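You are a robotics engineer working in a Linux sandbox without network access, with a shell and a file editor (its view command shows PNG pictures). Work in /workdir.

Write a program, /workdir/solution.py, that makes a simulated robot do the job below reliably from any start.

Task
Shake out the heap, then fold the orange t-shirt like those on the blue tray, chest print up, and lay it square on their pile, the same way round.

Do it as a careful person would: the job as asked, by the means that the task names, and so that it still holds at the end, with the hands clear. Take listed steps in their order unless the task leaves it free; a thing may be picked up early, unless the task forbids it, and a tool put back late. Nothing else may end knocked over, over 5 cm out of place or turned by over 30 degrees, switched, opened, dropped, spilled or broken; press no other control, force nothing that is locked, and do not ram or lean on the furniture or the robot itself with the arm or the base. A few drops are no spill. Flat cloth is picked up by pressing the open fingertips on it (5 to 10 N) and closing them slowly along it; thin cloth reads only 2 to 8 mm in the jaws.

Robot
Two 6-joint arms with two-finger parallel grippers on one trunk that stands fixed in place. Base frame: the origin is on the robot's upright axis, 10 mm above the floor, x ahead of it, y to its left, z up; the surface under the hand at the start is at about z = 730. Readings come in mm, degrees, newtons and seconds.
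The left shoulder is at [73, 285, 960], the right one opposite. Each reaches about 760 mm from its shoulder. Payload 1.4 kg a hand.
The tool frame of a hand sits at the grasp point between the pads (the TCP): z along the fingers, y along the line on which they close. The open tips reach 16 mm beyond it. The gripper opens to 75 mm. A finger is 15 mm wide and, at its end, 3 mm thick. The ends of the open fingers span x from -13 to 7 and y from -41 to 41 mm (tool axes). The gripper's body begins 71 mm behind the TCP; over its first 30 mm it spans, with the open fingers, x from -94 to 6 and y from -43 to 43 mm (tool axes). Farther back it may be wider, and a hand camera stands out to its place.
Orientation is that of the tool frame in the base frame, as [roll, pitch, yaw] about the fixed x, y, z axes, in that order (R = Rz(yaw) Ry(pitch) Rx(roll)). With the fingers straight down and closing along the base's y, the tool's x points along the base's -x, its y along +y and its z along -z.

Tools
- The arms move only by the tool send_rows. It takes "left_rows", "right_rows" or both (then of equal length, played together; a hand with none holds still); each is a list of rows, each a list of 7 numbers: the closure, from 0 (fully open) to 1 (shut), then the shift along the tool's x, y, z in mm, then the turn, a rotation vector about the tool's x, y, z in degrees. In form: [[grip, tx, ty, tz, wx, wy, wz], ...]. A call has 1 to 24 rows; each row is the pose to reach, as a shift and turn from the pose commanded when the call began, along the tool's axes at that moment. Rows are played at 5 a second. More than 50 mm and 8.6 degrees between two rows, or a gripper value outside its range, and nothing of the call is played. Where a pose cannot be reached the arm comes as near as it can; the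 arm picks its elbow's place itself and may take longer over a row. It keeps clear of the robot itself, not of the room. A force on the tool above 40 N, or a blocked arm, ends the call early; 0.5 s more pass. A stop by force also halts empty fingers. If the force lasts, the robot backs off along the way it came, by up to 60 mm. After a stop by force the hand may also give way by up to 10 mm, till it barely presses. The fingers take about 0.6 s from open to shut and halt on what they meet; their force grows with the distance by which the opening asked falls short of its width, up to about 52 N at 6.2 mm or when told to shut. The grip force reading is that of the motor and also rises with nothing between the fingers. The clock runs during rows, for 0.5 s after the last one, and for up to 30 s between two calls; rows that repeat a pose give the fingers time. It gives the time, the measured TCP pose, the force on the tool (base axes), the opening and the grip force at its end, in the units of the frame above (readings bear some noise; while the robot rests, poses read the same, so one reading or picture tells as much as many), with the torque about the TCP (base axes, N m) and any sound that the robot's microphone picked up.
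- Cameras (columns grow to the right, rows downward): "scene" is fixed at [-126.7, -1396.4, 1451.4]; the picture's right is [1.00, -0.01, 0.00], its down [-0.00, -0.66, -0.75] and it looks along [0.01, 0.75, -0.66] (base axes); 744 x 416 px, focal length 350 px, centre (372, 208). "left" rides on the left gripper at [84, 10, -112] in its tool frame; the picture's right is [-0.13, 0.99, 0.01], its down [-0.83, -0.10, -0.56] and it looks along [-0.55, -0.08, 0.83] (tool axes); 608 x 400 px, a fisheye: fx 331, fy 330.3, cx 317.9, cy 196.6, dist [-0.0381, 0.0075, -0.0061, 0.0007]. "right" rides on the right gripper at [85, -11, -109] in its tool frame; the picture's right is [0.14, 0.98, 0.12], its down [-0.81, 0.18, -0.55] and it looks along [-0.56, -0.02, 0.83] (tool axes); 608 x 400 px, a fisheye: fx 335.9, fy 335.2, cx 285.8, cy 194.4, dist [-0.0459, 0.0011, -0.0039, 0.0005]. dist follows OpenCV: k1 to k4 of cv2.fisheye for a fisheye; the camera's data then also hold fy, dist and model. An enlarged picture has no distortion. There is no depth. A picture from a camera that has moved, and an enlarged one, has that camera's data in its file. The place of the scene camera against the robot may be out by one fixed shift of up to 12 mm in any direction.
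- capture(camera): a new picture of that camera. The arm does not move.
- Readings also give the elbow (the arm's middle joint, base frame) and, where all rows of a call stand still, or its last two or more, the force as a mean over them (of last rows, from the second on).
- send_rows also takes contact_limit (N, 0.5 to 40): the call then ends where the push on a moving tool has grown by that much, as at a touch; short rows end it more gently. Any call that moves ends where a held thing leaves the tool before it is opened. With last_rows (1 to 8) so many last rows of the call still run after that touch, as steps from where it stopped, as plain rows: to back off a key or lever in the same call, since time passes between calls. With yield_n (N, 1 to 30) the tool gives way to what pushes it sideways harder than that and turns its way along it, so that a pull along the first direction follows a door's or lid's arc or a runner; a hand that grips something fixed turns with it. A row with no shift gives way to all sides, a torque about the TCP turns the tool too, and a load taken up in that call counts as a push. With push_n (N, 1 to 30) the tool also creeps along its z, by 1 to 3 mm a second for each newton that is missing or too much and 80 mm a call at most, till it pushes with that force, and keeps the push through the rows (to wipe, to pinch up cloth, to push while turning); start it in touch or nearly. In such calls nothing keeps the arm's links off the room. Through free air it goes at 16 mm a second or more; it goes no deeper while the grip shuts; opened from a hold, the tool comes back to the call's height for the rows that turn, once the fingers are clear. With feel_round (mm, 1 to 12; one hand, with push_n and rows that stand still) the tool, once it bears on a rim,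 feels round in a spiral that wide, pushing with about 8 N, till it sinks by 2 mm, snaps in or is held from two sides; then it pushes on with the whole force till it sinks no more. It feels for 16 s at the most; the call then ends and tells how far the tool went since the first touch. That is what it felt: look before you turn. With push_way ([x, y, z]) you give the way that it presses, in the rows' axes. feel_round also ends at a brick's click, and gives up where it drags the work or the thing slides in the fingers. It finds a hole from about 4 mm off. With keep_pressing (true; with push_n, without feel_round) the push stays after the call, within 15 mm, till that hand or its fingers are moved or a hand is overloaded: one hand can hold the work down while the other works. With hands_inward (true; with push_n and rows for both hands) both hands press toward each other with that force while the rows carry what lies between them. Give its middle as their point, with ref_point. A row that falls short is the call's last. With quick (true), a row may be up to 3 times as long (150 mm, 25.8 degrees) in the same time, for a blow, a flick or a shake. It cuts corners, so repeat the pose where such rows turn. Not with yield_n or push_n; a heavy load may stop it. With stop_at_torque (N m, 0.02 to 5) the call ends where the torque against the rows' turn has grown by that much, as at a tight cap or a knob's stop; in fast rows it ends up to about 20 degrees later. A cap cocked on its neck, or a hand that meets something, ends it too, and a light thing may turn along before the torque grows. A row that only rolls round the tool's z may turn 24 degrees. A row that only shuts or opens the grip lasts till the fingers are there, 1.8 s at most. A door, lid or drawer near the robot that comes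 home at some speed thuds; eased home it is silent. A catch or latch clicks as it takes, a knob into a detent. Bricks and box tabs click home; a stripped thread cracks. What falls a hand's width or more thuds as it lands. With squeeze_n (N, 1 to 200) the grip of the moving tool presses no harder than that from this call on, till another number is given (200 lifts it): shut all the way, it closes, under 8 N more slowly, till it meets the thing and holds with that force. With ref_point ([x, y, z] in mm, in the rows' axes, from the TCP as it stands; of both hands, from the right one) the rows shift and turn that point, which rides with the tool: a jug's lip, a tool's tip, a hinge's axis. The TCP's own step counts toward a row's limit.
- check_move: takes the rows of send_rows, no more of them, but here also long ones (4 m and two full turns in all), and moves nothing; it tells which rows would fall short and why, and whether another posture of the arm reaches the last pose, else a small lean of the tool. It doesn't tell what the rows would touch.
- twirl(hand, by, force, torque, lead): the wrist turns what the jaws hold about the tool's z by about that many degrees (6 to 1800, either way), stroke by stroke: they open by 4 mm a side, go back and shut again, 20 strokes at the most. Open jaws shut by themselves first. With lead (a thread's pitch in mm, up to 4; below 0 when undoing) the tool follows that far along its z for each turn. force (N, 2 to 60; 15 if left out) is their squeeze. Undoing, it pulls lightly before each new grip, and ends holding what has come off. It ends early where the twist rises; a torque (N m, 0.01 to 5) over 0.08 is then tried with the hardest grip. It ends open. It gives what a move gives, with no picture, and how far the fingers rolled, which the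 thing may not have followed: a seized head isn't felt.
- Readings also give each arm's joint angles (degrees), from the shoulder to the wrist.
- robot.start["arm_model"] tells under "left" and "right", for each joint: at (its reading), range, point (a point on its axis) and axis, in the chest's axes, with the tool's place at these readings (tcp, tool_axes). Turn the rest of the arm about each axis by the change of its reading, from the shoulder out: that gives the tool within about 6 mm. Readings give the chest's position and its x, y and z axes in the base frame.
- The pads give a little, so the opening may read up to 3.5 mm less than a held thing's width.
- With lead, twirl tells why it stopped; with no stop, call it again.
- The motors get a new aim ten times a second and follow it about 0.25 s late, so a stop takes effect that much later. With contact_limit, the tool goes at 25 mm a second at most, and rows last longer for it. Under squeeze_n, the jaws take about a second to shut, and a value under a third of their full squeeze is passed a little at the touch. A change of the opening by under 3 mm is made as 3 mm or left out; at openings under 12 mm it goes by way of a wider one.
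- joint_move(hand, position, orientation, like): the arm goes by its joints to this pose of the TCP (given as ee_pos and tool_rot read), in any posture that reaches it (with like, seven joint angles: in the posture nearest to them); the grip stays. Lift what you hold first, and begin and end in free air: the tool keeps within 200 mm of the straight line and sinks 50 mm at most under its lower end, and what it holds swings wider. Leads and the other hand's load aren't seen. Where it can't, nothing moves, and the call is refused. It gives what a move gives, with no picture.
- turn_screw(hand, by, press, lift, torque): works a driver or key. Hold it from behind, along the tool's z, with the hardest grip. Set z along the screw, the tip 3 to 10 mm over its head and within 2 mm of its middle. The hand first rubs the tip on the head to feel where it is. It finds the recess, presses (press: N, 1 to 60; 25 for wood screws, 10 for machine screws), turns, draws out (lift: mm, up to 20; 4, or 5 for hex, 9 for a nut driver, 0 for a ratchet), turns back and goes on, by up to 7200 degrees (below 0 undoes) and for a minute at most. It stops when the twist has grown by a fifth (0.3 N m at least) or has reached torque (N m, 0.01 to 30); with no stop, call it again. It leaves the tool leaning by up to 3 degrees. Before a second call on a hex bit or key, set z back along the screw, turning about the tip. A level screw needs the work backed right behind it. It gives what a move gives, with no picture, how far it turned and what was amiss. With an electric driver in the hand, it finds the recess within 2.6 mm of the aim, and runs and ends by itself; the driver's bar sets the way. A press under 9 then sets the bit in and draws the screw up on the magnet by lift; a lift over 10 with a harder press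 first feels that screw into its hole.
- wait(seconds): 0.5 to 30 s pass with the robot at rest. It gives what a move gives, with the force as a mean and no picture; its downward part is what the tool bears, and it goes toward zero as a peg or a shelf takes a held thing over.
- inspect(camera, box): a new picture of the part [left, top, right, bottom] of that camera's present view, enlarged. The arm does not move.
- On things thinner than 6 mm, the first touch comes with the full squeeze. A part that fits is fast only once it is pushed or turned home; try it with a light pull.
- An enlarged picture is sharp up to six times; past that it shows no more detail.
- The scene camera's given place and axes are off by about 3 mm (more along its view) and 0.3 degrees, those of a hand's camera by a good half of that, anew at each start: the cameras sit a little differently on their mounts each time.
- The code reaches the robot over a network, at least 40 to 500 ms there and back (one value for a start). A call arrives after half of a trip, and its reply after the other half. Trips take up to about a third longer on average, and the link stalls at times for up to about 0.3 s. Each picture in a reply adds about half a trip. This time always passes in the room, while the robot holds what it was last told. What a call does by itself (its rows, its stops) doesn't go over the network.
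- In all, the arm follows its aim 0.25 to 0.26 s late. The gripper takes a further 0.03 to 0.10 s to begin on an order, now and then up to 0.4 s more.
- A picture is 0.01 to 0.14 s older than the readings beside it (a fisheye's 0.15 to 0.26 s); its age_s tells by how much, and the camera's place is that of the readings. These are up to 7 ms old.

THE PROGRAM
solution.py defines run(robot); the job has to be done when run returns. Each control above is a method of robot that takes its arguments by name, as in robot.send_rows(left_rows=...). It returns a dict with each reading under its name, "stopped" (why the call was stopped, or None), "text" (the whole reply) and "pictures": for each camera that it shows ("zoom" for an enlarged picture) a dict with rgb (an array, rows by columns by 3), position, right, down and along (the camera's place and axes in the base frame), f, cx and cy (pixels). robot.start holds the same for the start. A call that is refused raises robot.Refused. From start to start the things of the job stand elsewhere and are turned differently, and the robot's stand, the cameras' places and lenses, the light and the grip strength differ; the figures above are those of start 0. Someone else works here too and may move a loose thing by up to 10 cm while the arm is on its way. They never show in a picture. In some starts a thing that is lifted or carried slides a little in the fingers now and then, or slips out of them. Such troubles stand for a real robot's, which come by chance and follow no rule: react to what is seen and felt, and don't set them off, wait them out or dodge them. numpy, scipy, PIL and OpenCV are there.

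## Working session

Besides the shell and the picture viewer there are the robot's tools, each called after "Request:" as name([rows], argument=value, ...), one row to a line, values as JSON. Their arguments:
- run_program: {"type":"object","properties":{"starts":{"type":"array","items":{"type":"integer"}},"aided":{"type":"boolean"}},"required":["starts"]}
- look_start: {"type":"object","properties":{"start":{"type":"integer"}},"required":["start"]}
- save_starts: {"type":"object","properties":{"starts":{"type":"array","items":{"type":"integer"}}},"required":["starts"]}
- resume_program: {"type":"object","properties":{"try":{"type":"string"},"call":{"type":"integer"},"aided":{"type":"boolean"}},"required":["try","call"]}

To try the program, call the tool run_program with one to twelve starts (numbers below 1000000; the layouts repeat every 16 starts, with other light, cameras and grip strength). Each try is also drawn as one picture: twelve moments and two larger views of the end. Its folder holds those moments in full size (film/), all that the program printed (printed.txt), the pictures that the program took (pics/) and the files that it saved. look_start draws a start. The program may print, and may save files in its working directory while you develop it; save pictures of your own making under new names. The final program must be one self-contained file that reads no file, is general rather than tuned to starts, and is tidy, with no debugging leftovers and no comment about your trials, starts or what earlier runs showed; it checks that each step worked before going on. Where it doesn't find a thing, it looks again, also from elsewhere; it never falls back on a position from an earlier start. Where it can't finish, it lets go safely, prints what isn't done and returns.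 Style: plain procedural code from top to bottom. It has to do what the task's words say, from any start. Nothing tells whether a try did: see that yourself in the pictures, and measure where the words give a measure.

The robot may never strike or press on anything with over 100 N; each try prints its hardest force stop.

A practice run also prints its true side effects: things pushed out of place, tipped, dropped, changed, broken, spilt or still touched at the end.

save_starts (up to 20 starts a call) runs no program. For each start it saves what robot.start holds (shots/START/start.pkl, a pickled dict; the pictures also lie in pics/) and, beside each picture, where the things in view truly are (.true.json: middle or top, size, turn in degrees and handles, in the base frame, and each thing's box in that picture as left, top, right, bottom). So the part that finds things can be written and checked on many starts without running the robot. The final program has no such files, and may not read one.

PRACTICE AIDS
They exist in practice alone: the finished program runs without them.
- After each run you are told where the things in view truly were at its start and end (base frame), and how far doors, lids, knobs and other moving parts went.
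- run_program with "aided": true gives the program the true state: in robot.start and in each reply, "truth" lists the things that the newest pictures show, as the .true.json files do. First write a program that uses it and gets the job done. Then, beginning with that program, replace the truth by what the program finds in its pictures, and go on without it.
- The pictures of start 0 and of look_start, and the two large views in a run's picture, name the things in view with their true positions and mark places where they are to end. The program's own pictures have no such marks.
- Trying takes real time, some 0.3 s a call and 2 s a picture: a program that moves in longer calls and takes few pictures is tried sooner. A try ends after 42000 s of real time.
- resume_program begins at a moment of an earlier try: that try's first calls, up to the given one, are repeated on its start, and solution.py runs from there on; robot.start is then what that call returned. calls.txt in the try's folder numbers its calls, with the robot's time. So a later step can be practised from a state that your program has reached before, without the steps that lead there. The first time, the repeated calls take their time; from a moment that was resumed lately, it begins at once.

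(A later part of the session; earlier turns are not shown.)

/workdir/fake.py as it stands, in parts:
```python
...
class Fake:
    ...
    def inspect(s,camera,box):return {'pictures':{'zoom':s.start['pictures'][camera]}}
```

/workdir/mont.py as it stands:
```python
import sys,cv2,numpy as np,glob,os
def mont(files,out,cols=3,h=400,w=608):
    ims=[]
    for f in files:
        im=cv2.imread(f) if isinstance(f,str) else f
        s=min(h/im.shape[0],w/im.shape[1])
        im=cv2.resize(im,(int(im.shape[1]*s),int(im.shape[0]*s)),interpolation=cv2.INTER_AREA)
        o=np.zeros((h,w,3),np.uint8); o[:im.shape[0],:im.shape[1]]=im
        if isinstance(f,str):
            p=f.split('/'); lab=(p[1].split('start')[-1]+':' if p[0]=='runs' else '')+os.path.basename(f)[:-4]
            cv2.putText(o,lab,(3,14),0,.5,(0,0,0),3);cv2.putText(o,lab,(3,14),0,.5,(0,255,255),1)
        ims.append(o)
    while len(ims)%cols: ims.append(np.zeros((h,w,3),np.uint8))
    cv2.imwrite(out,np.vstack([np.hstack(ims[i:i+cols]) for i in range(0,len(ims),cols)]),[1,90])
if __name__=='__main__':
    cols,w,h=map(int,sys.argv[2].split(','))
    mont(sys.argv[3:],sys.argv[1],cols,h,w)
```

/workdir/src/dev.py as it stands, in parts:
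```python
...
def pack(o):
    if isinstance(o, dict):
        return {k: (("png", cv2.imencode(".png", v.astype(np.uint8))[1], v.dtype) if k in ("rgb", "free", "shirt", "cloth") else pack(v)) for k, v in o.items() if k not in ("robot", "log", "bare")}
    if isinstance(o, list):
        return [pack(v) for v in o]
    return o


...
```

View /workdir/v/m.jpg

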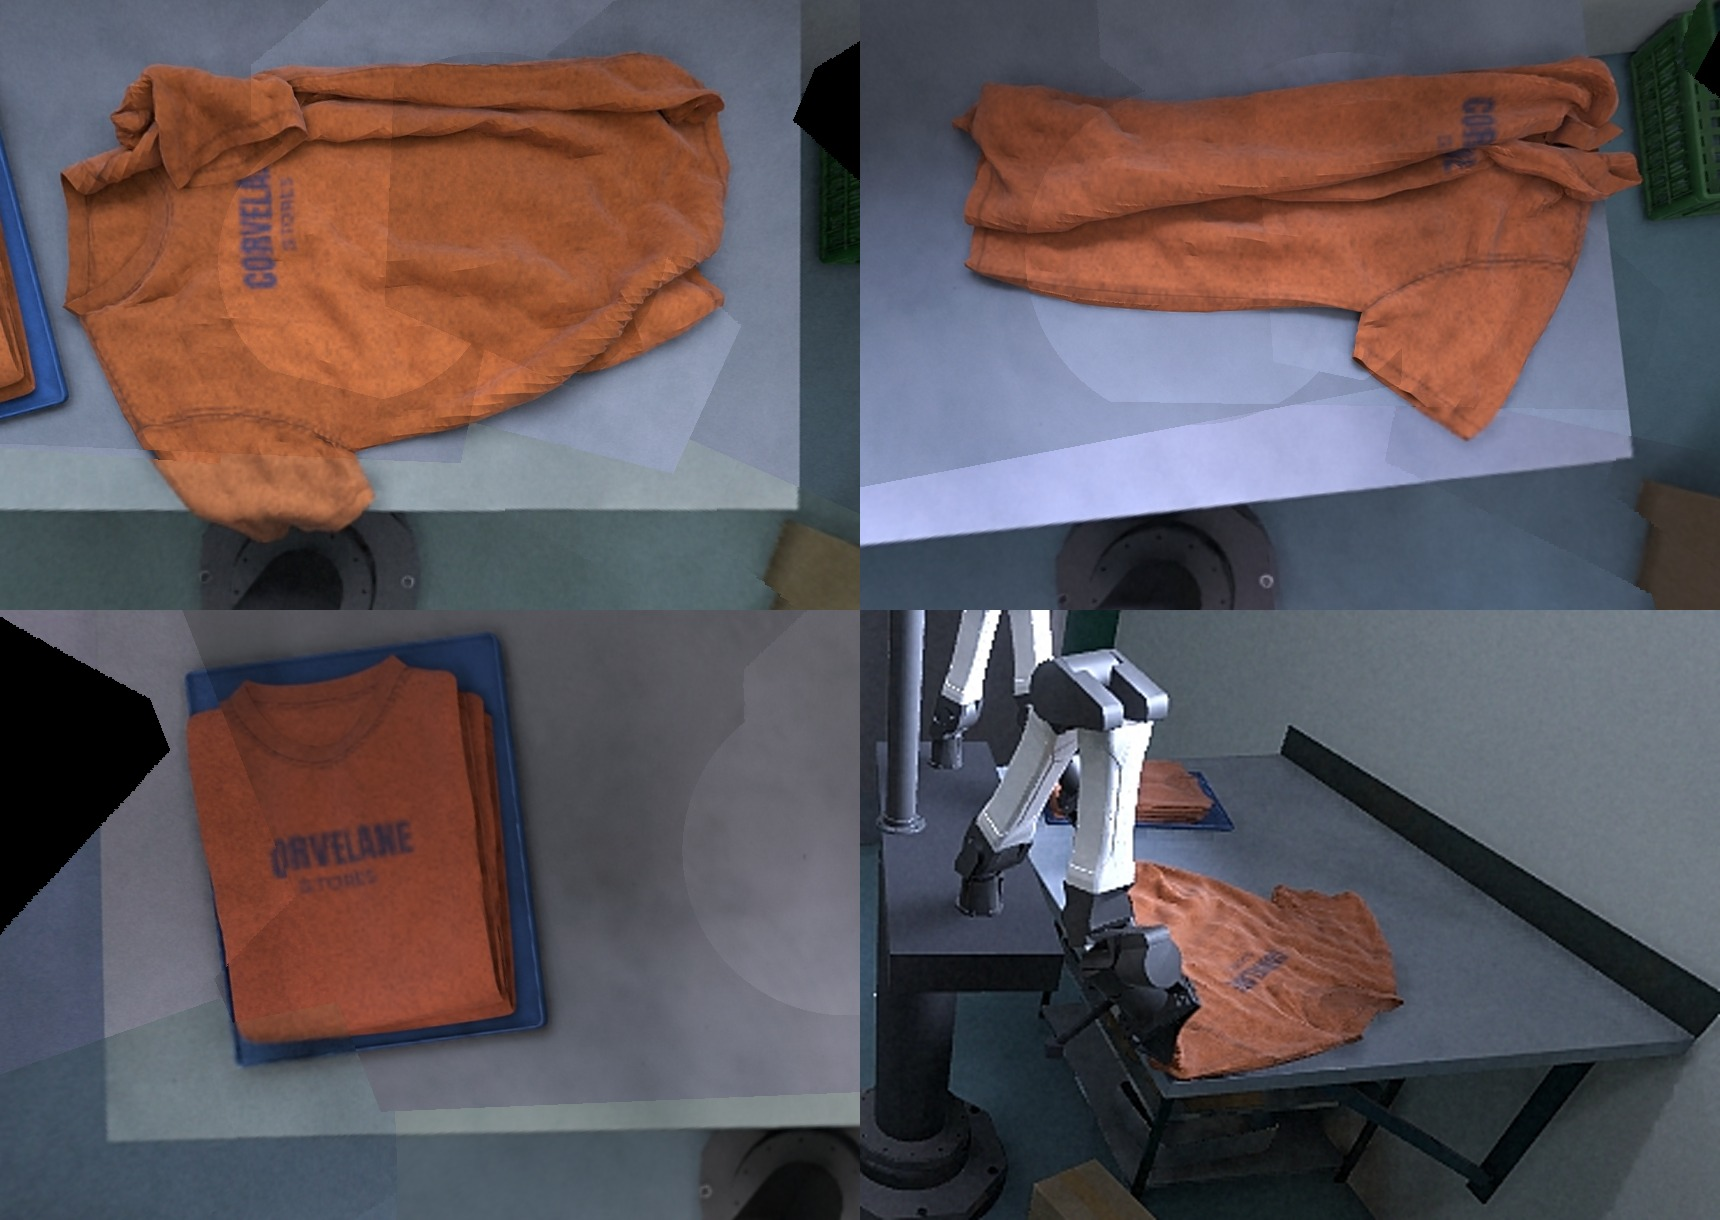

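```bash
mkdir -p /workdir/sim && cd /workdir/sim && cat > jit.py <<'E'
"""Tiny compiler: a Python subset -> x86-64 (EVEX xmm).  Types: int and vec4 (scalars are broadcast)."""
import ast, ctypes, inspect, mmap, struct, textwrap, collections
import numpy as np

SIZE = 160 << 20
BUF = mmap.mmap(-1, SIZE, flags=mmap.MAP_PRIVATE | mmap.MAP_ANONYMOUS)
BASE = ctypes.addressof(ctypes.c_char.from_buffer(BUF))
CODE = mmap.mmap(-1, 4 << 20, flags=mmap.MAP_PRIVATE | mmap.MAP_ANONYMOUS, prot=7)
CBASE = ctypes.addressof(ctypes.c_char.from_buffer(CODE))
top, ctop, KINDS, CONST = [4096], [0], {}, {}


def alloc(n):
    o = top[0]
    top[0] += (n + 63) // 64 * 64 + (64 if n > 1024 else 0)
    assert top[0] < SIZE
    return o


def array(kind, n):
    data = None
    if not np.isscalar(n):
        data = np.asarray(n)
        if kind != 'v':
            data = data.ravel()
        n = len(data)
    o = alloc(n * (16 if kind == 'v' else 4))
    a = np.frombuffer(BUF, np.int32 if kind == 'i' else np.float32, n * (4 if kind == 'v' else 1), o)
    if kind == 'v':
        a = a.reshape(n, 4)
    if data is not None:
        if kind == 'v':
            a[:, :data.shape[1]] = data
        else:
            a[:] = data
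    KINDS[id(a)] = (kind, o, a)
    return a


def const(*v):
    v = tuple(v * 4 if len(v) == 1 else v)
    if v not in CONST:
        CONST[v] = alloc(16)
        BUF[CONST[v]:CONST[v] + 16] = struct.pack('4f', *v) if v[0] != 'abs' else struct.pack('4I', *[0x7fffffff] * 4)
    return ('m', None, 1, CONST[v])


def inline(f):
    f.tree = ast.parse(textwrap.dedent(inspect.getsource(f))).body[0]
    return f


IT = [0, 1, 2, 11]
IV = [3, 5, 6, 7, 8, 9, 10, 12, 13, 14]


class Comp:
    def __init__(s, f):
        s.g = f.__globals__
        s.b, s.labels, s.fix, s.loops = bytearray(), [], [], []
        body = s.expand(ast.parse(textwrap.dedent(inspect.getsource(f))).body[0].body)
        s.type, s.use = {}, collections.Counter()
        s.scan(body, 1)
        s.loc, iv, vv = {}, list(IV), list(range(8, 32))
        for n, _ in s.use.most_common():
            if n in s.type:
                pool = iv if s.type[n] == 'i' else vv
                s.loc[n] = ('r', pool.pop()) if pool else ('m', None, 1, alloc(16))
        s.b += b'\x53\x55\x41\x54\x41\x55\x41\x56\x41\x57\x49\xbf' + struct.pack('Q', BASE)
        s.end = s.label()
        s.block(body)
        s.mark(s.end)
        s.b += b'\x41\x5f\x41\x5e\x41\x5d\x41\x5c\x5d\x5b\xc3'
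        for at, l in s.fix:
            s.b[at - 4:at] = struct.pack('i', s.labels[l] - at)

    def expand(s, body):
        out = []
        for n in body:
            if isinstance(n, ast.Expr) and isinstance(n.value, ast.Call):
                out += s.expand(s.g[n.value.func.id].tree.body)
                continue
            for k in ('body', 'orelse'):
                if hasattr(n, k):
                    setattr(n, k, s.expand(getattr(n, k)))
            out.append(n)
        return out

    def scan(s, body, w):
        for n in body:
            heads = [n]
            if isinstance(n, ast.For):
                s.type[n.target.id] = 'i'
                n.stop = f'stop{id(n)}'
                s.type[n.stop] = 'i'
                s.use[n.stop] += 1
                s.use[n.target.id] += 12 * w
                heads = [n.iter]
            elif isinstance(n, (ast.If, ast.While)):
                heads = [n.test]
            elif isinstance(n, ast.Assign) and isinstance(n.targets[0], ast.Name):
                t = s.ty(n.value)
                assert s.type.setdefault(n.targets[0].id, t) == t, ast.unparse(n)
            for h in heads:
                for m in ast.walk(h):
                    if isinstance(m, ast.Name):
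                        s.use[m.id] += w
            if hasattr(n, 'body'):
                s.scan(n.body + n.orelse, w * (0.5 if isinstance(n, ast.If) else 4))

    def cval(s, n):
        if isinstance(n, ast.Constant):
            return n.value
        if isinstance(n, ast.Name) and n.id not in s.type:
            v = s.g[n.id]
            return int(v) if isinstance(v, (int, np.integer)) else v if isinstance(v, tuple) else float(v)
        if isinstance(n, ast.UnaryOp) and s.cval(n.operand) is not None:
            return -s.cval(n.operand)
        if isinstance(n, ast.BinOp) and s.cval(n.left) is not None and s.cval(n.right) is not None and not isinstance(s.cval(n.left), tuple) and not isinstance(s.cval(n.right), tuple):
            return eval(compile(ast.Expression(n), '', 'eval'), s.g)

    def ty(s, n):
        c = s.cval(n)
        if c is not None:
            return 'i' if isinstance(c, (int, np.integer)) else 'v'
        if isinstance(n, ast.Name):
            return s.type[n.id]
        if isinstance(n, ast.Subscript):
            return 'i' if KINDS[id(s.g[n.value.id])][0] == 'i' else 'v'
        if isinstance(n, ast.BinOp):
            assert s.ty(n.left) == s.ty(n.right), ast.unparse(n)
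            return s.ty(n.left)
        if isinstance(n, ast.UnaryOp):
            return s.ty(n.operand)
        return 'i' if n.func.id in ('int', 'signs') else 'v'

    def label(s):
        s.labels.append(None)
        return len(s.labels) - 1

    def mark(s, l):
        s.labels[l] = len(s.b)

    def jump(s, cc, l):
        s.b += (b'\xe9' if cc is None else bytes([0x0f, 0x80 + cc])) + bytes(4)
        s.fix.append((len(s.b), l))

    def modrm(s, reg, rm):
        if rm[0] == 'r':
            return (rm[1] >> 4) & 1, (rm[1] >> 3) & 1, bytes([0xc0 | (reg & 7) << 3 | rm[1] & 7])
        _, idx, sc, disp = rm
        i = 4 if idx is None else idx
        return i >> 3, 1, bytes([0x84 | (reg & 7) << 3, {1: 0, 2: 1, 4: 2, 8: 3}[sc] << 6 | (i & 7) << 3 | 7]) + struct.pack('i', disp)

    def iop(s, op, reg, rm, w=1, imm=b''):
        X, B, tail = s.modrm(reg, rm)
        s.b += bytes([0x40 | w << 3 | (reg >> 3) << 2 | X << 1 | B]) + bytes(op) + tail + imm

    def vop(s, op, reg, v, rm, mm=1, pp=0, imm=None, w=0):
        X, B, tail = s.modrm(reg, rm)
        s.b += bytes([0x62, (((reg >> 3) & 1) << 7 | X << 6 | B << 5 | (reg >> 4) << 4) ^ 0xf0 | mm, w << 7 | (~v & 15) << 3 | 4 | pp, (~v >> 4 & 1) << 3, op]) + tail
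        if imm is not None:
            s.b.append(imm)

    def addr(s, n, d, k):
        kind, off, _ = KINDS[id(s.g[n.value.id])]
        size, i = 16 if kind == 'v' else 4, n.slice
        if s.cval(i) is not None:
            return ('m', None, 1, off + size * s.cval(i))
        if isinstance(i, ast.BinOp) and isinstance(i.op, ast.Add) and s.cval(i.right) is not None:
            off, i = off + size * s.cval(i.right), i.left
        r = s.ireg(i, d, k)
        if size == 4:
            return ('m', r, 4, off)
        if r != IT[k]:
            s.iop([0x8b], IT[k], ('r', r))
        s.iop([0x03], IT[k], ('r', IT[k]))
        return ('m', IT[k], 8, off)

    def ireg(s, n, d, k):
        t, c = IT[k], s.cval(n)
        if c is not None:
            s.iop([0xc7], 0, ('r', t), imm=struct.pack('i', c))
        elif isinstance(n, ast.Name):
            if s.loc[n.id][0] == 'r':
                return s.loc[n.id][1]
            s.iop([0x8b], t, s.loc[n.id])
        elif isinstance(n, ast.Subscript):
            s.iop([0x63], t, s.addr(n, d, k))
        elif isinstance(n, ast.Call):
            r = s.vreg(n.args[0], d, k)
            if n.func.id == 'int':
                s.vop(0x2c, t, 0, ('r', r), pp=2, w=1)
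            else:
                if r > 7:
                    s.vop(0x28, d, 0, ('r', r))
                    r = d
                s.b += bytes([0xc5, 0x78 | (0 if t > 7 else 0x80), 0x50, 0xc0 | (t & 7) << 3 | r])
        else:
            r = s.ireg(n.left, d, k)
            if r != t:
                s.iop([0x8b], t, ('r', r))
            c, op = s.cval(n.right), type(n.op).__name__
            ext = dict(Add=0, BitOr=1, BitAnd=4, Sub=5, BitXor=6).get(op)
            if op in ('LShift', 'RShift'):
                s.iop([0xc1], 4 if op == 'LShift' else 7, ('r', t), imm=bytes([c]))
            elif c is not None:
                s.iop([0x69] if op == 'Mult' else [0x81], t if op == 'Mult' else ext, ('r', t), imm=struct.pack('i', c))
            else:
                s.iop([0x0f, 0xaf] if op == 'Mult' else [ext * 8 + 3], t, ('r', s.ireg(n.right, d, k + 1)))
        return t

    def vreg(s, n, d, k, to=None):
        o = s.vec(n, d, k, to)
        if o[0] == 'r' and to in (None, o[1]):
            return o[1]
        to = d if to is None else to
        s.vop(0x28, to, 0, o)
        return to

    def vec(s, n, d, k, to=None):
        assert d < 8 and s.ty(n) == 'v', ast.unparse(n)
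        t, c = d if to is None else to, s.cval(n)
        if c is not None:
            return const(*c) if isinstance(c, tuple) else const(c)
        if isinstance(n, ast.Name):
            return s.loc[n.id]
        if isinstance(n, ast.Subscript):
            m = s.addr(n, d, k)
            if KINDS[id(s.g[n.value.id])][0] == 'v':
                return m
            s.vop(0x18, t, 0, m, 2, 1)
        elif isinstance(n, ast.UnaryOp):
            s.vop(0x59, t, s.vreg(n.operand, d, k), const(-1.0))
        else:
            op, args = (type(n.op).__name__, [n.left, n.right]) if isinstance(n, ast.BinOp) else (n.func.id, n.args)
            two = dict(Add=0x58, Mult=0x59, Sub=0x5c, Div=0x5e, min=0x5d, max=0x5f, dot=0x59)
            if op in two:
                a = s.vreg(args[0], d, k)
                s.vop(two[op], d if op == 'dot' else t, a, s.vec(args[1], d + (a == d), k))
                if op == 'dot':
                    s.vop(0xc6, d + 1, d, ('r', d), imm=0xb1)
                    s.vop(0x58, d, d, ('r', d + 1))
                    s.vop(0xc6, d + 1, d, ('r', d), imm=0x4e)
                    s.vop(0x58, t, d, ('r', d + 1))
                    assert d < 7
            elif op == 'cross':
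                a, b = s.vreg(args[0], d, k), s.vreg(args[1], d + 1, k)
                assert d < 5
                s.vop(0xc6, d + 2, b, ('r', b), imm=0xc9)
                s.vop(0xc6, d + 3, a, ('r', a), imm=0xc9)
                s.vop(0x59, d + 2, d + 2, ('r', a))
                s.vop(0x59, d + 3, d + 3, ('r', b))
                s.vop(0x5c, d, d + 2, ('r', d + 3))
                s.vop(0xc6, t, d, ('r', d), imm=0xc9)
            elif op in 'XYZW':
                s.vop(0x04, t, 0, s.vec(args[0], d, k), 3, 1, 0x55 * 'XYZW'.index(op))
            elif op == 'sqrt':
                s.vop(0x51, t, 0, s.vec(args[0], d, k))
            elif op in ('rsqrt', 'rcp'):
                s.vop(0x4e if op == 'rsqrt' else 0x4c, t, 0, s.vec(args[0], d, k), 2, 1)
            elif op == 'floor':
                s.vop(0x08, t, 0, s.vec(args[0], d, k), 3, 1, 9)
            elif op == 'abs':
                s.vop(0x54, t, s.vreg(args[0], d, k), const('abs'))
            elif op == 'float':
                s.vop(0x57, d, d, ('r', d))
                s.vop(0x2a, d, d, ('r', s.ireg(args[0], d + 1, k)), pp=2, w=1)
                s.vop(0xc6, t, d, ('r', d), imm=0)
            elif op == 'vec':
                for j in (0, 1):
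                    a = s.vreg(args[2 * j], d + j, k)
                    s.vop(0x14, d + j, a, s.vec(args[2 * j + 1], d + j + 1, k))
                s.vop(0xc6, t, d, ('r', d + 1), imm=0x44)
            else:
                raise SyntaxError(op)
        return ('r', t)

    def branch(s, n, when, l):
        if isinstance(n, ast.BoolOp):
            if isinstance(n.op, ast.Or) == when:
                for v in n.values:
                    s.branch(v, when, l)
            else:
                skip = s.label()
                for v in n.values[:-1]:
                    s.branch(v, not when, skip)
                s.branch(n.values[-1], when, l)
                s.mark(skip)
        elif isinstance(n, ast.UnaryOp):
            s.branch(n.operand, not when, l)
        else:
            op, r = type(n.ops[0]).__name__, n.comparators[0]
            if s.ty(n.left) == 'i':
                a = s.ireg(n.left, 0, 0)
                if s.cval(r) is not None:
                    s.iop([0x81], 7, ('r', a), imm=struct.pack('i', s.cval(r)))
                else:
                    s.iop([0x3b], a, ('r', s.ireg(r, 0, 1)))
                cc = dict(Eq=4, NotEq=5, Lt=12, GtE=13, LtE=14, Gt=15)[op]
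            else:
                s.vop(0x2e, s.vreg(n.left, 0, 0), 0, s.vec(r, 1, 0))
                cc = dict(Eq=4, NotEq=5, Lt=2, GtE=3, LtE=6, Gt=7)[op]
            s.jump(cc if when else cc ^ 1, l)

    def store(s, t, v):
        kind = s.ty(v)
        if isinstance(t, ast.Name):
            o = s.loc[t.id]
            if kind == 'i':
                s.iop([0x89], s.ireg(v, 0, 0), o)
            elif o[0] == 'r':
                s.vreg(v, 0, 0, o[1])
            else:
                s.vop(0x29, s.vreg(v, 0, 0), 0, o)
        else:
            assert s.ty(t) == kind, ast.unparse(t)
            if kind == 'i':
                s.iop([0x89], s.ireg(v, 0, 0), s.addr(t, 0, 1), w=0)
            elif KINDS[id(s.g[t.value.id])][0] == 'v':
                s.vop(0x29, s.vreg(v, 0, 0), 0, s.addr(t, 1, 0))
            else:
                s.vop(0x11, s.vreg(v, 0, 0), 0, s.addr(t, 1, 0), pp=2)

    def block(s, body):
        for n in body:
            if isinstance(n, ast.Assign):
                s.store(n.targets[0], n.value)
            elif isinstance(n, ast.AugAssign):
                s.store(n.target, ast.BinOp(n.target, n.op, n.value))
            elif isinstance(n, ast.If):
                no, end = s.label(), s.label()
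                s.branch(n.test, False, no)
                s.block(n.body)
                if n.orelse:
                    s.jump(None, end)
                s.mark(no)
                s.block(n.orelse)
                s.mark(end)
            elif isinstance(n, (ast.For, ast.While)):
                head, step, test, end = (s.label() for _ in range(4))
                if isinstance(n, ast.For):
                    a = n.iter.args
                    s.store(ast.Name(n.stop), a[0] if len(a) == 1 else a[1])
                    s.store(n.target, ast.Constant(0) if len(a) == 1 else a[0])
                s.jump(None, test)
                s.mark(head)
                s.loops.append((step, end))
                s.block(n.body)
                s.loops.pop()
                s.mark(step)
                if isinstance(n, ast.For):
                    s.iop([0x81], 0, s.loc[n.target.id], imm=struct.pack('i', s.cval(a[2]) if len(a) == 3 else 1))
                s.mark(test)
                s.branch(n.test if isinstance(n, ast.While) else ast.Compare(n.target, [ast.Lt()], [ast.Name(n.stop)]), True, head)
                s.mark(end)
            elif isinstance(n, (ast.Continue, ast.Break)):
                s.jump(None, s.loops[-1][isinstance(n, ast.Break)])
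            elif isinstance(n, ast.Return):
                s.iop([0x8b], 0, ('r', s.ireg(n.value, 0, 0)))
                s.jump(None, s.end)
            elif not isinstance(n, (ast.Pass, ast.Expr)):
                raise SyntaxError(ast.unparse(n))


def kernel(f):
    b, at = Comp(f).b, ctop[0]
    CODE[at:at + len(b)] = bytes(b)
    ctop[0] += (len(b) + 63) // 64 * 64
    return ctypes.PYFUNCTYPE(ctypes.c_long)(CBASE + at)
E
cat > tj.py <<'E'
from jit import *
import time
N=1000
A=array('v',np.random.randn(N,3));B=array('v',np.random.randn(N,3));C=array('v',N);F=array('f',N);I=array('i',np.random.permutation(N));J=array('i',N)
@kernel
def k():
    n=0
    for i in range(N):
        a=A[I[i]];b=B[i]
        C[i]=cross(a,b)/sqrt(dot(a,a))+vec(X(a),Z(b),1.0,float(i))
        F[i]=max(abs(Y(a)),0.5)
        if X(a)>0.0 and (Y(b)<0.0 or i&1==1):
            n+=1
        J[i]=int(floor(X(a)*10.0))*3+(signs(b)&7)
    return n
t=time.time();n=k();print(time.time()-t)
a=A[I,:3];b=B[:,:3]
print(n,((a[:,0]>0)&((b[:,1]<0)|(np.arange(N)%2==1))).sum(),abs(C[:,:3]-np.cross(a,b)/np.linalg.norm(a,axis=1)[:,None]-np.c_[a[:,0],b[:,2],np.ones(N)]).max(),abs(C[:,3]-np.arange(N)).max(),abs(F-np.maximum(abs(a[:,1]),.5)).max(),abs(J-np.floor(a[:,0]*10)*3-(b<0)@[1,2,4]).max())
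E
python3 tj.py
```

```text
3.1948089599609375e-05
355 355 2.384185791015625e-07 0.0 0.0 0.0
```

```bash
cd /workdir/sim && cat > cloth.py <<'E'
import os, numpy as np, cv2
from scipy.spatial import Delaunay
from jit import array, kernel, inline
env = lambda k, d: float(os.environ.get(k, d))
STEP, DT, SUB, THICK = env('STEP', 22), 0.0005, 4, env('THICK', 3.0)
FRAME = DT * SUB


def make_mesh():
    half = np.array([[68, 0], [84, 26], [186, 72], [350, 193], [263, 302], [213, 285], [200, 480], [200, 665]], float)
    def line(p, closed_end=False):
        return np.vstack([np.linspace(a, b, max(1, round(np.linalg.norm(b - a) / STEP)) + 1)[:-1] for a, b in zip(p, p[1:])])
    side = np.vstack([line(half), half[-1:]])
    iscuff = np.array([abs(np.linalg.norm(p - half[3]) + np.linalg.norm(p - half[4]) - np.linalg.norm(half[3] - half[4])) < 1e-6 and min(np.linalg.norm(p - half[3]), np.linalg.norm(p - half[4])) > 1 for p in side])
    hem = line(np.array([half[-1], half[-1] * [-1, 1]]))[1:]
    pts, tris, panel, seam = [], [], [], {}
    for sign, depth in ((1, 75), (-1, 14)):
        t = np.linspace(0, np.pi, 200)
        c = np.c_[-68 * np.cos(t), depth * np.sin(t) ** 1.2]
        s = np.r_[0, np.cumsum(np.linalg.norm(np.diff(c, axis=0), axis=1))]
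        q = np.linspace(0, s[-1], round(s[-1] / STEP) + 1)[1:-1]
        rim = np.vstack([side, hem, side[::-1] * [-1, 1], np.c_[np.interp(q, s, c[:, 0]), np.interp(q, s, c[:, 1])]])
        sewn = np.r_[~iscuff, np.zeros(len(hem), bool), ~iscuff[::-1], np.zeros(len(q), bool)]
        inside = lambda P: np.array([cv2.pointPolygonTest(rim.astype(np.float32), tuple(map(float, p)), True) for p in P])
        g = np.array([[(i + j % 2 / 2 + (sign < 0) * .5) * STEP, (j + (sign < 0) / 3) * STEP * .866] for i in range(-25, 25) for j in range(50)])
        p = np.vstack([rim, g[inside(g) > .5 * STEP]])
        for it in range(8):
            T = Delaunay(p).simplices
            T = T[inside(p[T].mean(1)) > 1]
            if it < 7:
                acc, cnt = np.zeros_like(p), np.zeros(len(p))
                for k in range(3):
                    np.add.at(acc, T[:, k], p[T].mean(1)); np.add.at(cnt, T[:, k], 1)
                p[len(rim):] = (acc / cnt[:, None])[len(rim):]
        a, b = p[T[:, 1]] - p[T[:, 0]], p[T[:, 2]] - p[T[:, 0]]
        flip = (a[:, 0] * b[:, 1] - a[:, 1] * b[:, 0]) * sign > 0
        T[flip] = T[flip, ::-1]
        ids = []
        for i, x in enumerate(p):
            key = tuple(np.round(x, 2))
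            shared = i < len(rim) and sewn[i]
            if shared and key in seam:
                ids.append(seam[key]); continue
            ids.append(len(pts)); pts.append([*x, 0 if shared else sign])
            if shared:
                seam[key] = ids[-1]
        tris.append(np.array(ids)[T]); panel += [sign] * len(T)
    return np.array(pts), np.vstack(tris), np.array(panel)


UV, TRI, PANEL = make_mesh()          # u to the right seen from the front, v down, side
FLAT = np.c_[UV[:, 0], -UV[:, 1], UV[:, 2] * THICK / 2]
ed = {}
for t, (a, b, c) in enumerate(TRI):
    for i, j, k in ((a, b, c), (b, c, a), (c, a, b)):
        ed.setdefault((min(i, j), max(i, j)), []).append((t, k))
used, col = [set() for _ in UV], {}
for e in ed:
    col[e] = min(set(range(30)) - used[e[0]] - used[e[1]]); used[e[0]].add(col[e]); used[e[1]].add(col[e])
EDGE = np.array(sorted(ed, key=lambda e: (col[e], e)))
HINGE = np.array([[*e, ed[e][0][1], ed[e][1][1]] for e in map(tuple, EDGE) if len(ed[e]) == 2 and PANEL[ed[e][0][0]] == PANEL[ed[e][1][0]]])
NV, NT, NE, NH = len(UV), len(TRI), len(EDGE), len(HINGE)
area = lambda a, b, c: np.linalg.norm(np.cross(FLAT[b] - FLAT[a], FLAT[c] - FLAT[a]), axis=1) / 2
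VAREA = area(*TRI.T).sum() / NV
MASS = 0.24 / NV
P, P0, V, ACC, PLANE, NRM = (array('v', NV) for _ in range(6))
REST, INV, PLD, PMU = array('v', FLAT), array('f', np.ones(NV)), array('f', NV), array('f', NV)
EA, EB, EL = array('i', EDGE[:, 0]), array('i', EDGE[:, 1]), array('f', np.linalg.norm(FLAT[EDGE[:, 0]] - FLAT[EDGE[:, 1]], axis=1))
TA, TB, TC = (array('i', TRI[:, k]) for k in range(3))
HI, HK = array('i', HINGE), array('f', NH)
MV = array('v', UV * [1, 1, 100]); MT = array('v', np.c_[UV[TRI, :2].mean(1), PANEL * 100]); ME = array('v', np.c_[UV[EDGE, :2].mean(1), np.sign(UV[EDGE, 2].sum(1)) * 100])
PAR = array('f', 16)      # 0 drag, 1 damp, 2 cloth mu, 3 horizon, 4 compression
MEANV, CNT = array('v', 2), array('i', 16)   # 0 vt, 1 ee, 2 contacts, 3 gripped, 4 boxes
LO, HIGH = array('v', NE), array('v', NE)
CAP, MAXC = 512, 150000
CELL, CELLN = array('i', 8192 * CAP), array('i', 8192)
VT, EE, CI = array('i', 4 * MAXC), array('i', 4 * MAXC), array('i', 8 * MAXC)
VTW, EEW = array('f', MAXC), array('f', MAXC)
CN, CW, CM, CH = array('v', 2 * MAXC), array('v', 2 * MAXC), array('v', 2 * MAXC), array('f', 2 * MAXC)
GI, GV, GF = array('i', 400), array('v', 400), array('v', 400)
BOX = array('v', 40)


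def material(bend=env('BEND', 22), drag=env('DRAG', 0.6), damp=env('DAMP', 0.3), mu=env('MU', 0.45)):
    l2 = ((FLAT[HINGE[:, 0]] - FLAT[HINGE[:, 1]]) ** 2).sum(1)
    HK[:] = 9810 * bend ** 3 / VAREA * np.minimum(l2 / (area(*HINGE[:, :3].T) + area(*HINGE[:, [0, 1, 3]].T)), 1.6)
    PAR[0], PAR[1], PAR[2], PAR[4] = drag * 1e-3, damp, mu, env('SQUASH', 0.02)


material()
GRAV, EX, EY, EZ = (0., 0., -9810., 0.), (1., 0., 0., 0.), (0., 1., 0., 0.), (0., 0., 1., 0.)


@kernel
def forces():
    for i in range(NV):
        NRM[i] = 0.0
        P0[i] = P[i] + V[i] * 0.0025
    for t in range(NT):
        a = TA[t]; b = TB[t]; c = TC[t]
        n = cross(P[b] - P[a], P[c] - P[a]) * Z(MT[t])
        NRM[a] += n; NRM[b] += n; NRM[c] += n
    for i in range(NV):
        n = NRM[i]; n = n * rsqrt(dot(n, n) + 1.0); v = V[i]
        s = dot(n, v)
        ACC[i] = GRAV - n * (s * abs(s) * PAR[0]) - v * PAR[1]
    for t in range(NH):
        i = t * 4
        a = HI[i]; b = HI[i + 1]; c = HI[i + 2]; d = HI[i + 3]
        p = P0[a]; e = P0[b] - p; u = P0[c] - p; v = P0[d] - p
        n = cross(e, u); m = cross(v, e)
        ie = rsqrt(dot(e, e) + 1.0); i1 = rsqrt(dot(n, n) + 1.0); i2 = rsqrt(dot(m, m) + 1.0)
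        s = dot(n, v) * rcp(ie) * i1 * i2
        s = s * rsqrt(max(0.5 + 0.5 * dot(n, m) * i1 * i2, 0.002))
        s = s * (1.0 + 0.09 * s * s) * HK[t] * rcp(ie)
        n = n * (s * i1 * min(i1, 1.6 / STEP / STEP)); m = m * (s * i2 * min(i2, 1.6 / STEP / STEP))
        p = (n * dot(u, e) + m * dot(v, e)) * (ie * ie)
        ACC[c] -= n; ACC[d] -= m; ACC[b] += p; ACC[a] += n + m - p
    for i in range(NV):
        best = 1e9; p = P[i]
        for t in range(CNT[4]):
            a = t * 5
            e = p - BOX[a]
            e = BOX[a + 1] * X(e) + BOX[a + 2] * Y(e) + e * EZ
            u = e - max(min(e, BOX[a + 3]), -BOX[a + 3]) + EZ * 0.001
            s = sqrt(dot(u, u))
            if s - X(BOX[a + 4]) < best:
                best = s - X(BOX[a + 4])
                n = (EX * dot(u, BOX[a + 1]) + EY * dot(u, BOX[a + 2]) + u * EZ) / s
                m = Y(BOX[a + 4])
        PLANE[i] = n; PLD[i] = dot(n, p) - best + THICK / 2; PMU[i] = m


@kernel
def substep():
    for i in range(NV):
        p = P[i]; P0[i] = p
        P[i] = p + (V[i] + ACC[i] * DT) * DT
    for i in range(NE):
        a = EA[i]; b = EB[i]
        p = P[a]; q = P[b]; r = q - p
        s = 1.0 - EL[i] * rsqrt(dot(r, r) + 0.01)
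        r = r * max(s * 0.6, s * PAR[4])
        P[a] = p + r; P[b] = q - r
    for i in range(CNT[3]):
        a = GI[i]; p = P0[a] + GV[i]
        GF[i] += P[a] - p
        P[a] = p
    for i in range(CNT[2]):
        k = i * 4
        a = CI[k]; b = CI[k + 1]; c = CI[k + 2]; d = CI[k + 3]
        w = CW[i]; n = CN[i]; wb = Y(w); wc = Z(w); wd = W(w)
        p = P[a]; q = P[b]; pc = P[c]; pd = P[d]
        r = (q - p) * wb + (pc - p) * wc + (pd - p) * wd
        s = dot(r, n)
        if s < CH[i]:
            o = P0[a]
            r = r - ((P0[b] - o) * wb + (P0[c] - o) * wc + (P0[d] - o) * wd)
            o = dot(r, n)
            s = max(min(CH[i] - s, 0.12 - o), 0.0)
            r = r - n * o
            r = n * s - r * min(PAR[2] * s * rsqrt(dot(r, r) + 1e-12), 1.0)
            w = CM[i]
            P[a] = p + r * X(w); P[b] = q + r * Y(w); P[c] = pc + r * Z(w); P[d] = pd + r * W(w)
    for i in range(NV):
        p = P[i]; n = PLANE[i]; r = p - P0[i]
        o = dot(r, n)
        s = max(min(PLD[i] - dot(n, p), 0.2 - o), 0.0) * INV[i]
        r = r - n * o
        p = p + n * s - r * min(PMU[i] * s * rsqrt(dot(r, r) + 1e-12), 1.0)
        P[i] = p; V[i] = (p - P0[i]) * (1.0 / DT)


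@inline
def near_vt():
    o = P[b]; e1 = P[c] - o; e2 = P[d] - o; r = P[a] - o
    aa = dot(e1, e1); ab = dot(e1, e2); bb = dot(e2, e2); d1 = dot(e1, r); d2 = dot(e2, r)
    o = rcp(aa * bb - ab * ab + 0.01)
    s = (bb * d1 - ab * d2) * o; t = (aa * d2 - ab * d1) * o
    if s + t > 1.0:
        t = min(max((d2 - d1 - ab + aa) * rcp(aa + bb - ab - ab + 0.01), 0.0), 1.0); s = 1.0 - t
    elif min(s, t) < 0.0:
        s = min(max(d1 * rcp(aa), 0.0), 1.0); t = min(max(d2 * rcp(bb), 0.0), 1.0)
        if s * d1 > t * d2:
            t = 0.0
        else:
            s = 0.0
    r = r - e1 * s - e2 * t
    w = vec(1.0, s + t - 1.0, -s, -t)


@inline
def near_ee():
    e1 = P[b] - P[a]; e2 = P[d] - P[c]; r = P[a] - P[c]
    aa = dot(e1, e1); ab = dot(e1, e2); bb = dot(e2, e2); d1 = dot(e1, r); d2 = dot(e2, r)
    o = rcp(aa * bb - ab * ab + 1.0)
    s = (ab * d2 - bb * d1) * o; t = (aa * d2 - ab * d1) * o
    off = max(abs(s - 0.5), abs(t - 0.5))
    s = min(max(s, 0.0), 1.0)
    t = min(max((ab * s + d2) * rcp(bb), 0.0), 1.0)
    s = min(max((ab * t - d1) * rcp(aa), 0.0), 1.0)
    r = r + e1 * s - e2 * t
    w = vec(1.0 - s, s, t - 1.0, -t)


@inline
def closing():
    dist = sqrt(dot(r, r) + 1e-6)
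    rv = V[a] * X(w) + V[b] * Y(w) + V[c] * Z(w) + V[d] * W(w)
    wait = (dist - (THICK + 0.3)) * rcp(sqrt(dot(rv, rv)) * 1.2 + PAR[5])


@inline
def add_contact():
    r = r / dist
    if dist + min(dot(rv, r), 0.0) * (1.5 * FRAME) < THICK + 0.35:
        o = REST[a] * X(w) + REST[b] * Y(w) + REST[c] * Z(w) + REST[d] * W(w)
        CH[n] = min(0.9 * sqrt(dot(o, o)), THICK)
        o = w * vec(INV[a], INV[b], INV[c], INV[d])
        CM[n] = o * rcp(max(dot(o, w), 0.35)); CW[n] = w; CN[n] = r
        k = n * 4
        CI[k] = a; CI[k + 1] = b; CI[k + 2] = c; CI[k + 3] = d
        n += 1


@kernel
def narrow():
    n = 0
    for i in range(CNT[1]):
        if EEW[i] < PAR[6]:
            k = i * 4
            a = EE[k]; b = EE[k + 1]; c = EE[k + 2]; d = EE[k + 3]
            near_ee(); closing()
            EEW[i] = wait + PAR[6] - FRAME
            if off < 0.52:
                add_contact()
    for i in range(CNT[0]):
        if VTW[i] < PAR[6]:
            k = i * 4
            a = VT[k]; b = VT[k + 1]; c = VT[k + 2]; d = VT[k + 3]
            near_vt(); closing()
            VTW[i] = wait + PAR[6] - FRAME
            add_contact()
    CNT[2] = n


@inline
def cells():
    o = floor(lo * (1 / 30.0)); x0 = int(X(o)); y0 = int(Y(o)); z0 = int(Z(o))
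    o = floor(hi * (1 / 30.0)) + 1.0; x1 = int(X(o)); y1 = int(Y(o)); z1 = int(Z(o))


HASH, SHIFT = (1., 29., 797., 0.), (0., 0., 8., 0.)


@kernel
def broad():
    pad = THICK / 2 + 0.2 + PAR[5] * PAR[3] * 0.5
    for i in range(NV):
        P0[i] = P[i] + max(min((V[i] - MEANV[0]) * PAR[3], 30.0), -30.0)
    for i in range(8192):
        CELLN[i] = 0
    for i in range(NT):
        a = TA[i]; b = TB[i]; c = TC[i]
        lo = min(min(min(P[a], P[b]), P[c]), min(min(P0[a], P0[b]), P0[c])) - pad - pad + SHIFT
        hi = max(max(max(P[a], P[b]), P[c]), max(max(P0[a], P0[b]), P0[c])) + pad + pad + SHIFT
        LO[i] = lo; HIGH[i] = hi
        cells()
        for z in range(z0, z1):
            for y in range(y0, y1):
                for x in range(x0, x1):
                    h = (x + y * 29 + z * 797) & 8191
                    if CELLN[h] < CAP:
                        CELL[h * CAP + CELLN[h]] = i; CELLN[h] += 1
    n = 0
    for a in range(NV):
        lo = min(P[a], P0[a]) + SHIFT; hi = max(P[a], P0[a]) + SHIFT
        cells()
        for z in range(z0, z1):
            for y in range(y0, y1):
                for x in range(x0, x1):
                    h = x + y * 29 + z * 797; hf = float(h); h = h & 8191
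                    for k in range(h * CAP, h * CAP + CELLN[h]):
                        j = CELL[k]
                        o = max(lo, LO[j])
                        if signs(min(hi, HIGH[j]) - o) == 0 and dot(floor(o * (1 / 30.0)), HASH) == hf:
                            o = MV[a] - MT[j]; b = TA[j]; c = TB[j]; d = TC[j]
                            if dot(o, o) > STEP * STEP * 1.5 and a != b and a != c and a != d and n < MAXC:
                                near_vt(); closing()
                                if wait < PAR[3]:
                                    VTW[n] = wait; j = n * 4; n += 1
                                    VT[j] = a; VT[j + 1] = b; VT[j + 2] = c; VT[j + 3] = d
    CNT[0] = n; n = 0
    for i in range(8192):
        CELLN[i] = 0
    for i in range(NE):
        a = EA[i]; b = EB[i]
        lo = min(min(P[a], P[b]), min(P0[a], P0[b])) - pad + SHIFT
        hi = max(max(P[a], P[b]), max(P0[a], P0[b])) + pad + SHIFT
        LO[i] = lo; HIGH[i] = hi; me = ME[i]
        cells()
        m = 0
        for z in range(z0, z1):
            for y in range(y0, y1):
                for x in range(x0, x1):
                    h = x + y * 29 + z * 797; hf = float(h); h = h & 8191
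                    for k in range(h * CAP, h * CAP + CELLN[h]):
                        j = CELL[k]
                        o = max(lo, LO[j]); r = me - ME[j]
                        CI[m] = j
                        m -= (signs(min(min(min(hi, HIGH[j]) - o, 0.5 - abs(dot(floor(o * (1 / 30.0)), HASH) - hf)), dot(r, r) - STEP * STEP * 2.0)) - 1) >> 8
                    if CELLN[h] < CAP:
                        CELL[h * CAP + CELLN[h]] = i; CELLN[h] += 1
        for k in range(m):
            j = CI[k]; c = EA[j]; d = EB[j]
            if a != c and a != d and b != c and b != d and n < MAXC - 1:
                near_ee(); closing()
                EEW[n] = wait; j = n * 4
                EE[j] = a; EE[j + 1] = b; EE[j + 2] = c; EE[j + 3] = d
                n += signs(wait - PAR[3]) & 1
    CNT[1] = n


@kernel
def crossings():
    n = 0
    for j in range(NT):
        LO[j] = min(min(P[TA[j]], P[TB[j]]), P[TC[j]]); HIGH[j] = max(max(P[TA[j]], P[TB[j]]), P[TC[j]])
    for i in range(NE):
        a = EA[i]; e = EB[i]
        lo = min(P[a], P[e]); hi = max(P[a], P[e]); r = P[e] - P[a]
        for j in range(NT):
            if signs(min(hi, HIGH[j]) - max(lo, LO[j])) & 7 == 0:
                b = TA[j]; c = TB[j]; d = TC[j]
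                if a != b and a != c and a != d and e != b and e != c and e != d:
                    e1 = P[c] - P[b]; e2 = P[d] - P[b]; o = P[a] - P[b]
                    h = cross(r, e2); q = cross(o, e1); f = 1.0 / (dot(e1, h) + 1e-9)
                    u = dot(o, h) * f; v = dot(r, q) * f; t = dot(e2, q) * f
                    if min(min(u, v), t) > 0.0 and max(u + v, t) < 1.0 and n < 1000:
                        CI[n] = a; n += 1
    return n


def boxes(items):
    for k, (c, half, yaw, r, mu) in enumerate(items):
        cs, sn = np.cos(np.radians(yaw)), np.sin(np.radians(yaw))
        BOX[5 * k:5 * k + 5, :3] = [c, [cs, -sn, 0], [sn, cs, 0], np.array(half) - r, [r, mu, 0]]
    CNT[4] = len(items)


def frame():
    if PAR[6] >= PAR[3] - 1e-5:
        MEANV[0] = V.mean(0)
        fast = np.abs(V - MEANV[0]).max()
        assert fast < 1e5
        PAR[3], PAR[5] = (0.012, 150) if fast > 300 else (0.024, 60)
        PAR[6] = 0
        broad()
    PAR[6] += FRAME
    narrow(); forces()
    substep(); substep(); substep(); substep()


def set_state(p):
    P[:, :3] = p; V[:] = 0; INV[:] = 1; CNT[3] = 0; PAR[6] = 9


# ---------------------------------------------------------------- drawing
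RP, RT, RA, RB = array('v', 6000), array('i', 36000), array('v', 6000), array('v', 6000)
RZ, RI, OA, OB, RS = array('f', 1000000), array('i', 1000000), array('v', 1000000), array('v', 1000000), array('i', 4)


@kernel
def raster():
    for i in range(RS[0] * RS[1]):
        RZ[i] = 1e9; RI[i] = -1
    size = vec(float(RS[0]), float(RS[1]), 0.0, 0.0)
    for t in range(RS[2]):
        a = RT[t * 3]; b = RT[t * 3 + 1]; c = RT[t * 3 + 2]
        p = RP[a]; e = RP[b] - p; f = RP[c] - p
        lo = min(min(p, RP[b]), RP[c]); hi = max(max(p, RP[b]), RP[c])
        det = X(e) * Y(f) - Y(e) * X(f)
        if abs(det) < 0.001 or Z(lo) < 5.0 or X(hi - lo) > 500.0 or Y(hi - lo) > 500.0:
            continue
        back = signs(det) & 1
        det = 1.0 / det; lo = max(lo, 0.0); hi = min(hi + 1.0, size)
        for y in range(int(Y(lo)), int(Y(hi))):
            dy = float(y) - Y(p)
            for x in range(int(X(lo)), int(X(hi))):
                dx = float(x) - X(p)
                u = (dx * Y(f) - dy * X(f)) * det; v = (dy * X(e) - dx * Y(e)) * det
                if min(min(u, v), 1.0 - u - v) > -0.0001:
                    z = Z(p + e * u + f * v); i = y * RS[0] + x
                    if z < RZ[i]:
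                        RZ[i] = z; RI[i] = t * 2 + back
                        OA[i] = RA[a] * (1.0 - u - v) + RA[b] * u + RA[c] * v
                        OB[i] = RB[a] * (1.0 - u - v) + RB[b] * u + RB[c] * v


def make_texture():
    tex = np.zeros((3, 700, 760, 3), np.uint8); tex[:] = (205, 100, 50)
    for k in (0, 1):
        for s in (1, -1):
            for l in ([[186, 72], [172, 140], [176, 220], [213, 285]], [[332, 180], [244, 294]], [[0, 642], [200, 642]],
                      [[92 * np.cos(t), 26 + (80, 18)[k] * np.sin(t)] for t in np.linspace(0, 1.6, 10)]):
                cv2.polylines(tex[k], [(np.array(l) * [s, 1] + [380, 10]).astype(np.int32)], False, (165, 85, 60), 4)
    for word, w, v0, v1, th in (('CORVELANE', 155, 175, 210, 9), ('STORES', 84, 218, 234, 4)):
        im = np.zeros((100, 600), np.uint8); cv2.putText(im, word, (10, 75), 0, 2, 255, th + 2)
        x, y, ww, hh = cv2.boundingRect(im)
        a = cv2.resize(im[y:y + hh, x:x + ww], (w, v1 - v0), interpolation=cv2.INTER_AREA)[..., None] / 255
        part = tex[0, v0 + 10:v1 + 10, 380 - w // 2:380 - w // 2 + w]
        part[:] = part * (1 - a) + a * np.array([80, 55, 90])
    tex[2] = (35, 70, 140)
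    return tex


TEX = make_texture()


def normals(p, tri, sign):
    n = np.cross(p[tri[:, 1]] - p[tri[:, 0]], p[tri[:, 2]] - p[tri[:, 0]]) * sign[:, None]
    out = np.stack([np.bincount(tri.ravel(), np.repeat(n[:, k], 3), len(p)) for k in range(3)], 1)
    return out / (np.linalg.norm(out, axis=1, keepdims=True) + 1e-9)


def scan(px, tri, w, h):
    RP[:len(px), :3] = px; RT[:tri.size] = tri.ravel(); RS[:3] = w, h, len(tri)
    raster()
    return np.flatnonzero(RI[:w * h] >= 0)


def draw(proj, w, h, extra=None, p=None):
    """proj: points -> (column, row, depth)."""
    p, tri, uv, kind = P[:, :3].astype(float) if p is None else p, TRI, UV[:, :2], PANEL
    if extra is not None:
        p, tri, uv, kind = np.vstack([p, extra[0]]), np.vstack([tri, extra[1] + NV]), np.vstack([uv, extra[2]]), np.r_[kind, extra[3]]
    k = scan(np.c_[(p[:, 0] + 500) / 4, (p[:, 1] + 600) / 4, 2000 - p[:, 2]], tri, 280, 400)
    H = np.zeros(400 * 280, np.float32); H[k] = np.clip(2000 - RZ[k], 0, 120)
    H = cv2.GaussianBlur(H.reshape(400, 280), (0, 0), 2)
    RA[:len(p)] = np.c_[uv, p[:, :2]]; RB[:len(p)] = np.c_[normals(p, tri, np.sign(kind)), p[:, 2]]
    k = scan(proj(p), tri, w, h)
    a, b, t = OA[k], OB[k], RI[k]
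    kd = kind[t >> 1]
    layer = np.where(kd == 3, 2, np.where((kd == 1) & (t & 1 == 1) | (kd == 2), 0, 1))
    c = TEX[layer, np.clip(a[:, 1] + 10.5, 0, 699).astype(int), np.clip(a[:, 0] + 380.5, 0, 759).astype(int)]
    ao = np.clip(H[np.clip((a[:, 3] + 602) / 4, 0, 399).astype(int), np.clip((a[:, 2] + 502) / 4, 0, 279).astype(int)] - b[:, 3], 0, 12)
    light = (0.5 + 0.5 * np.abs(b[:, :3] @ [0.25, -0.3, 0.92])) * (1 - ao / 24)
    im = np.empty((h * w, 3), np.uint8); im[:] = (115, 120, 135)
    im[k] = c * light[:, None]
    return im.reshape(h, w, 3)


def top(mm=2.0, extra=None, p=None, w=450, h=400):
    return draw(lambda p: np.c_[(450 - p[:, 1]) / mm, (450 - p[:, 0]) / mm, 2000 - p[:, 2]], w, h, extra, p)[..., ::-1].copy()


def side(az=-50, el=25, mm=2.8, extra=None, p=None, w=450, h=400, at=(0, 0, 300)):
    az, el = np.radians([az, el])
    back = np.array([np.cos(az) * np.cos(el), np.sin(az) * np.cos(el), np.sin(el)])
    right = np.array([-np.sin(az), np.cos(az), 0]); down = np.cross(right, back)
    return draw(lambda p: np.c_[w / 2 + (p - at) @ right / mm, h / 2 + (p - at) @ down / mm, 3000 - p @ back], w, h, extra, p)[..., ::-1].copy()
E
cat > t1.py <<'E'
import time,sys
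from cloth import *
from mont import mont
print(NV,NT,NE,NH,VAREA*NV/2e6)
boxes([((0,0,-100),(900,900,100),0,15,.6)])
set_state(FLAT+[0,330,4]);print('cross',crossings())
ims=[]
def run(T,v=None):
    t=time.time()
    for i in range(int(T/FRAME)):
        if v is not None: GV[:CNT[3],:3]=np.array(v)*DT*2*np.sin(np.pi*i*FRAME/T)**2
        frame()
    print(T,round((time.time()-t)/T,2),CNT[:3],crossings(),abs(V).max(),P[:,2].min(),P[:,2].max());ims.append(side());PAR[6]=9
run(.3);ims.append(top())
g=np.flatnonzero(np.linalg.norm(UV[:,:2]-[150,600],axis=1)<22);CNT[3]=len(g);GI[:len(g)]=g;INV[g]=0
run(1.6,[-100,100,500]);run(1,[0,0,0]);run(1.4,[0,0,-450]);CNT[3]=0;INV[:]=1;run(1);run(1);ims.append(top())
for f in (broad,narrow,forces,substep):
    PAR[6]=.002;t=time.time();f();print(time.time()-t)
mont(ims,'/workdir/v/m.jpg',4,400,450)
E
export OMP_NUM_THREADS=1; timeout 200 python3 t1.py
```

```text
1402 2732 4136 3992 0.29011090800336026
cross 0
0.3 0.29 [1668 4907 5621] 0 4.215479 1.4989967 4.7265515
1.6 0.38 [2089 6532 1474] 6 1868.8965 175.83676 806.4821
1 0.4 [1980 6145 1238] 6 494.32373 188.96095 818.8711
1.4 0.43 [1779 5447 1135] 22 781.25 1.4989969 176.00456
1 0.42 [1968 5958 1421] 22 300.99487 1.4989969 101.48012
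1 0.33 [1734 5289 1533] 20 50.323486 1.4989969 101.6415
0.002653360366821289
0.00011610984802246094
8.20159912109375e-05
4.076957702636719e-05
```

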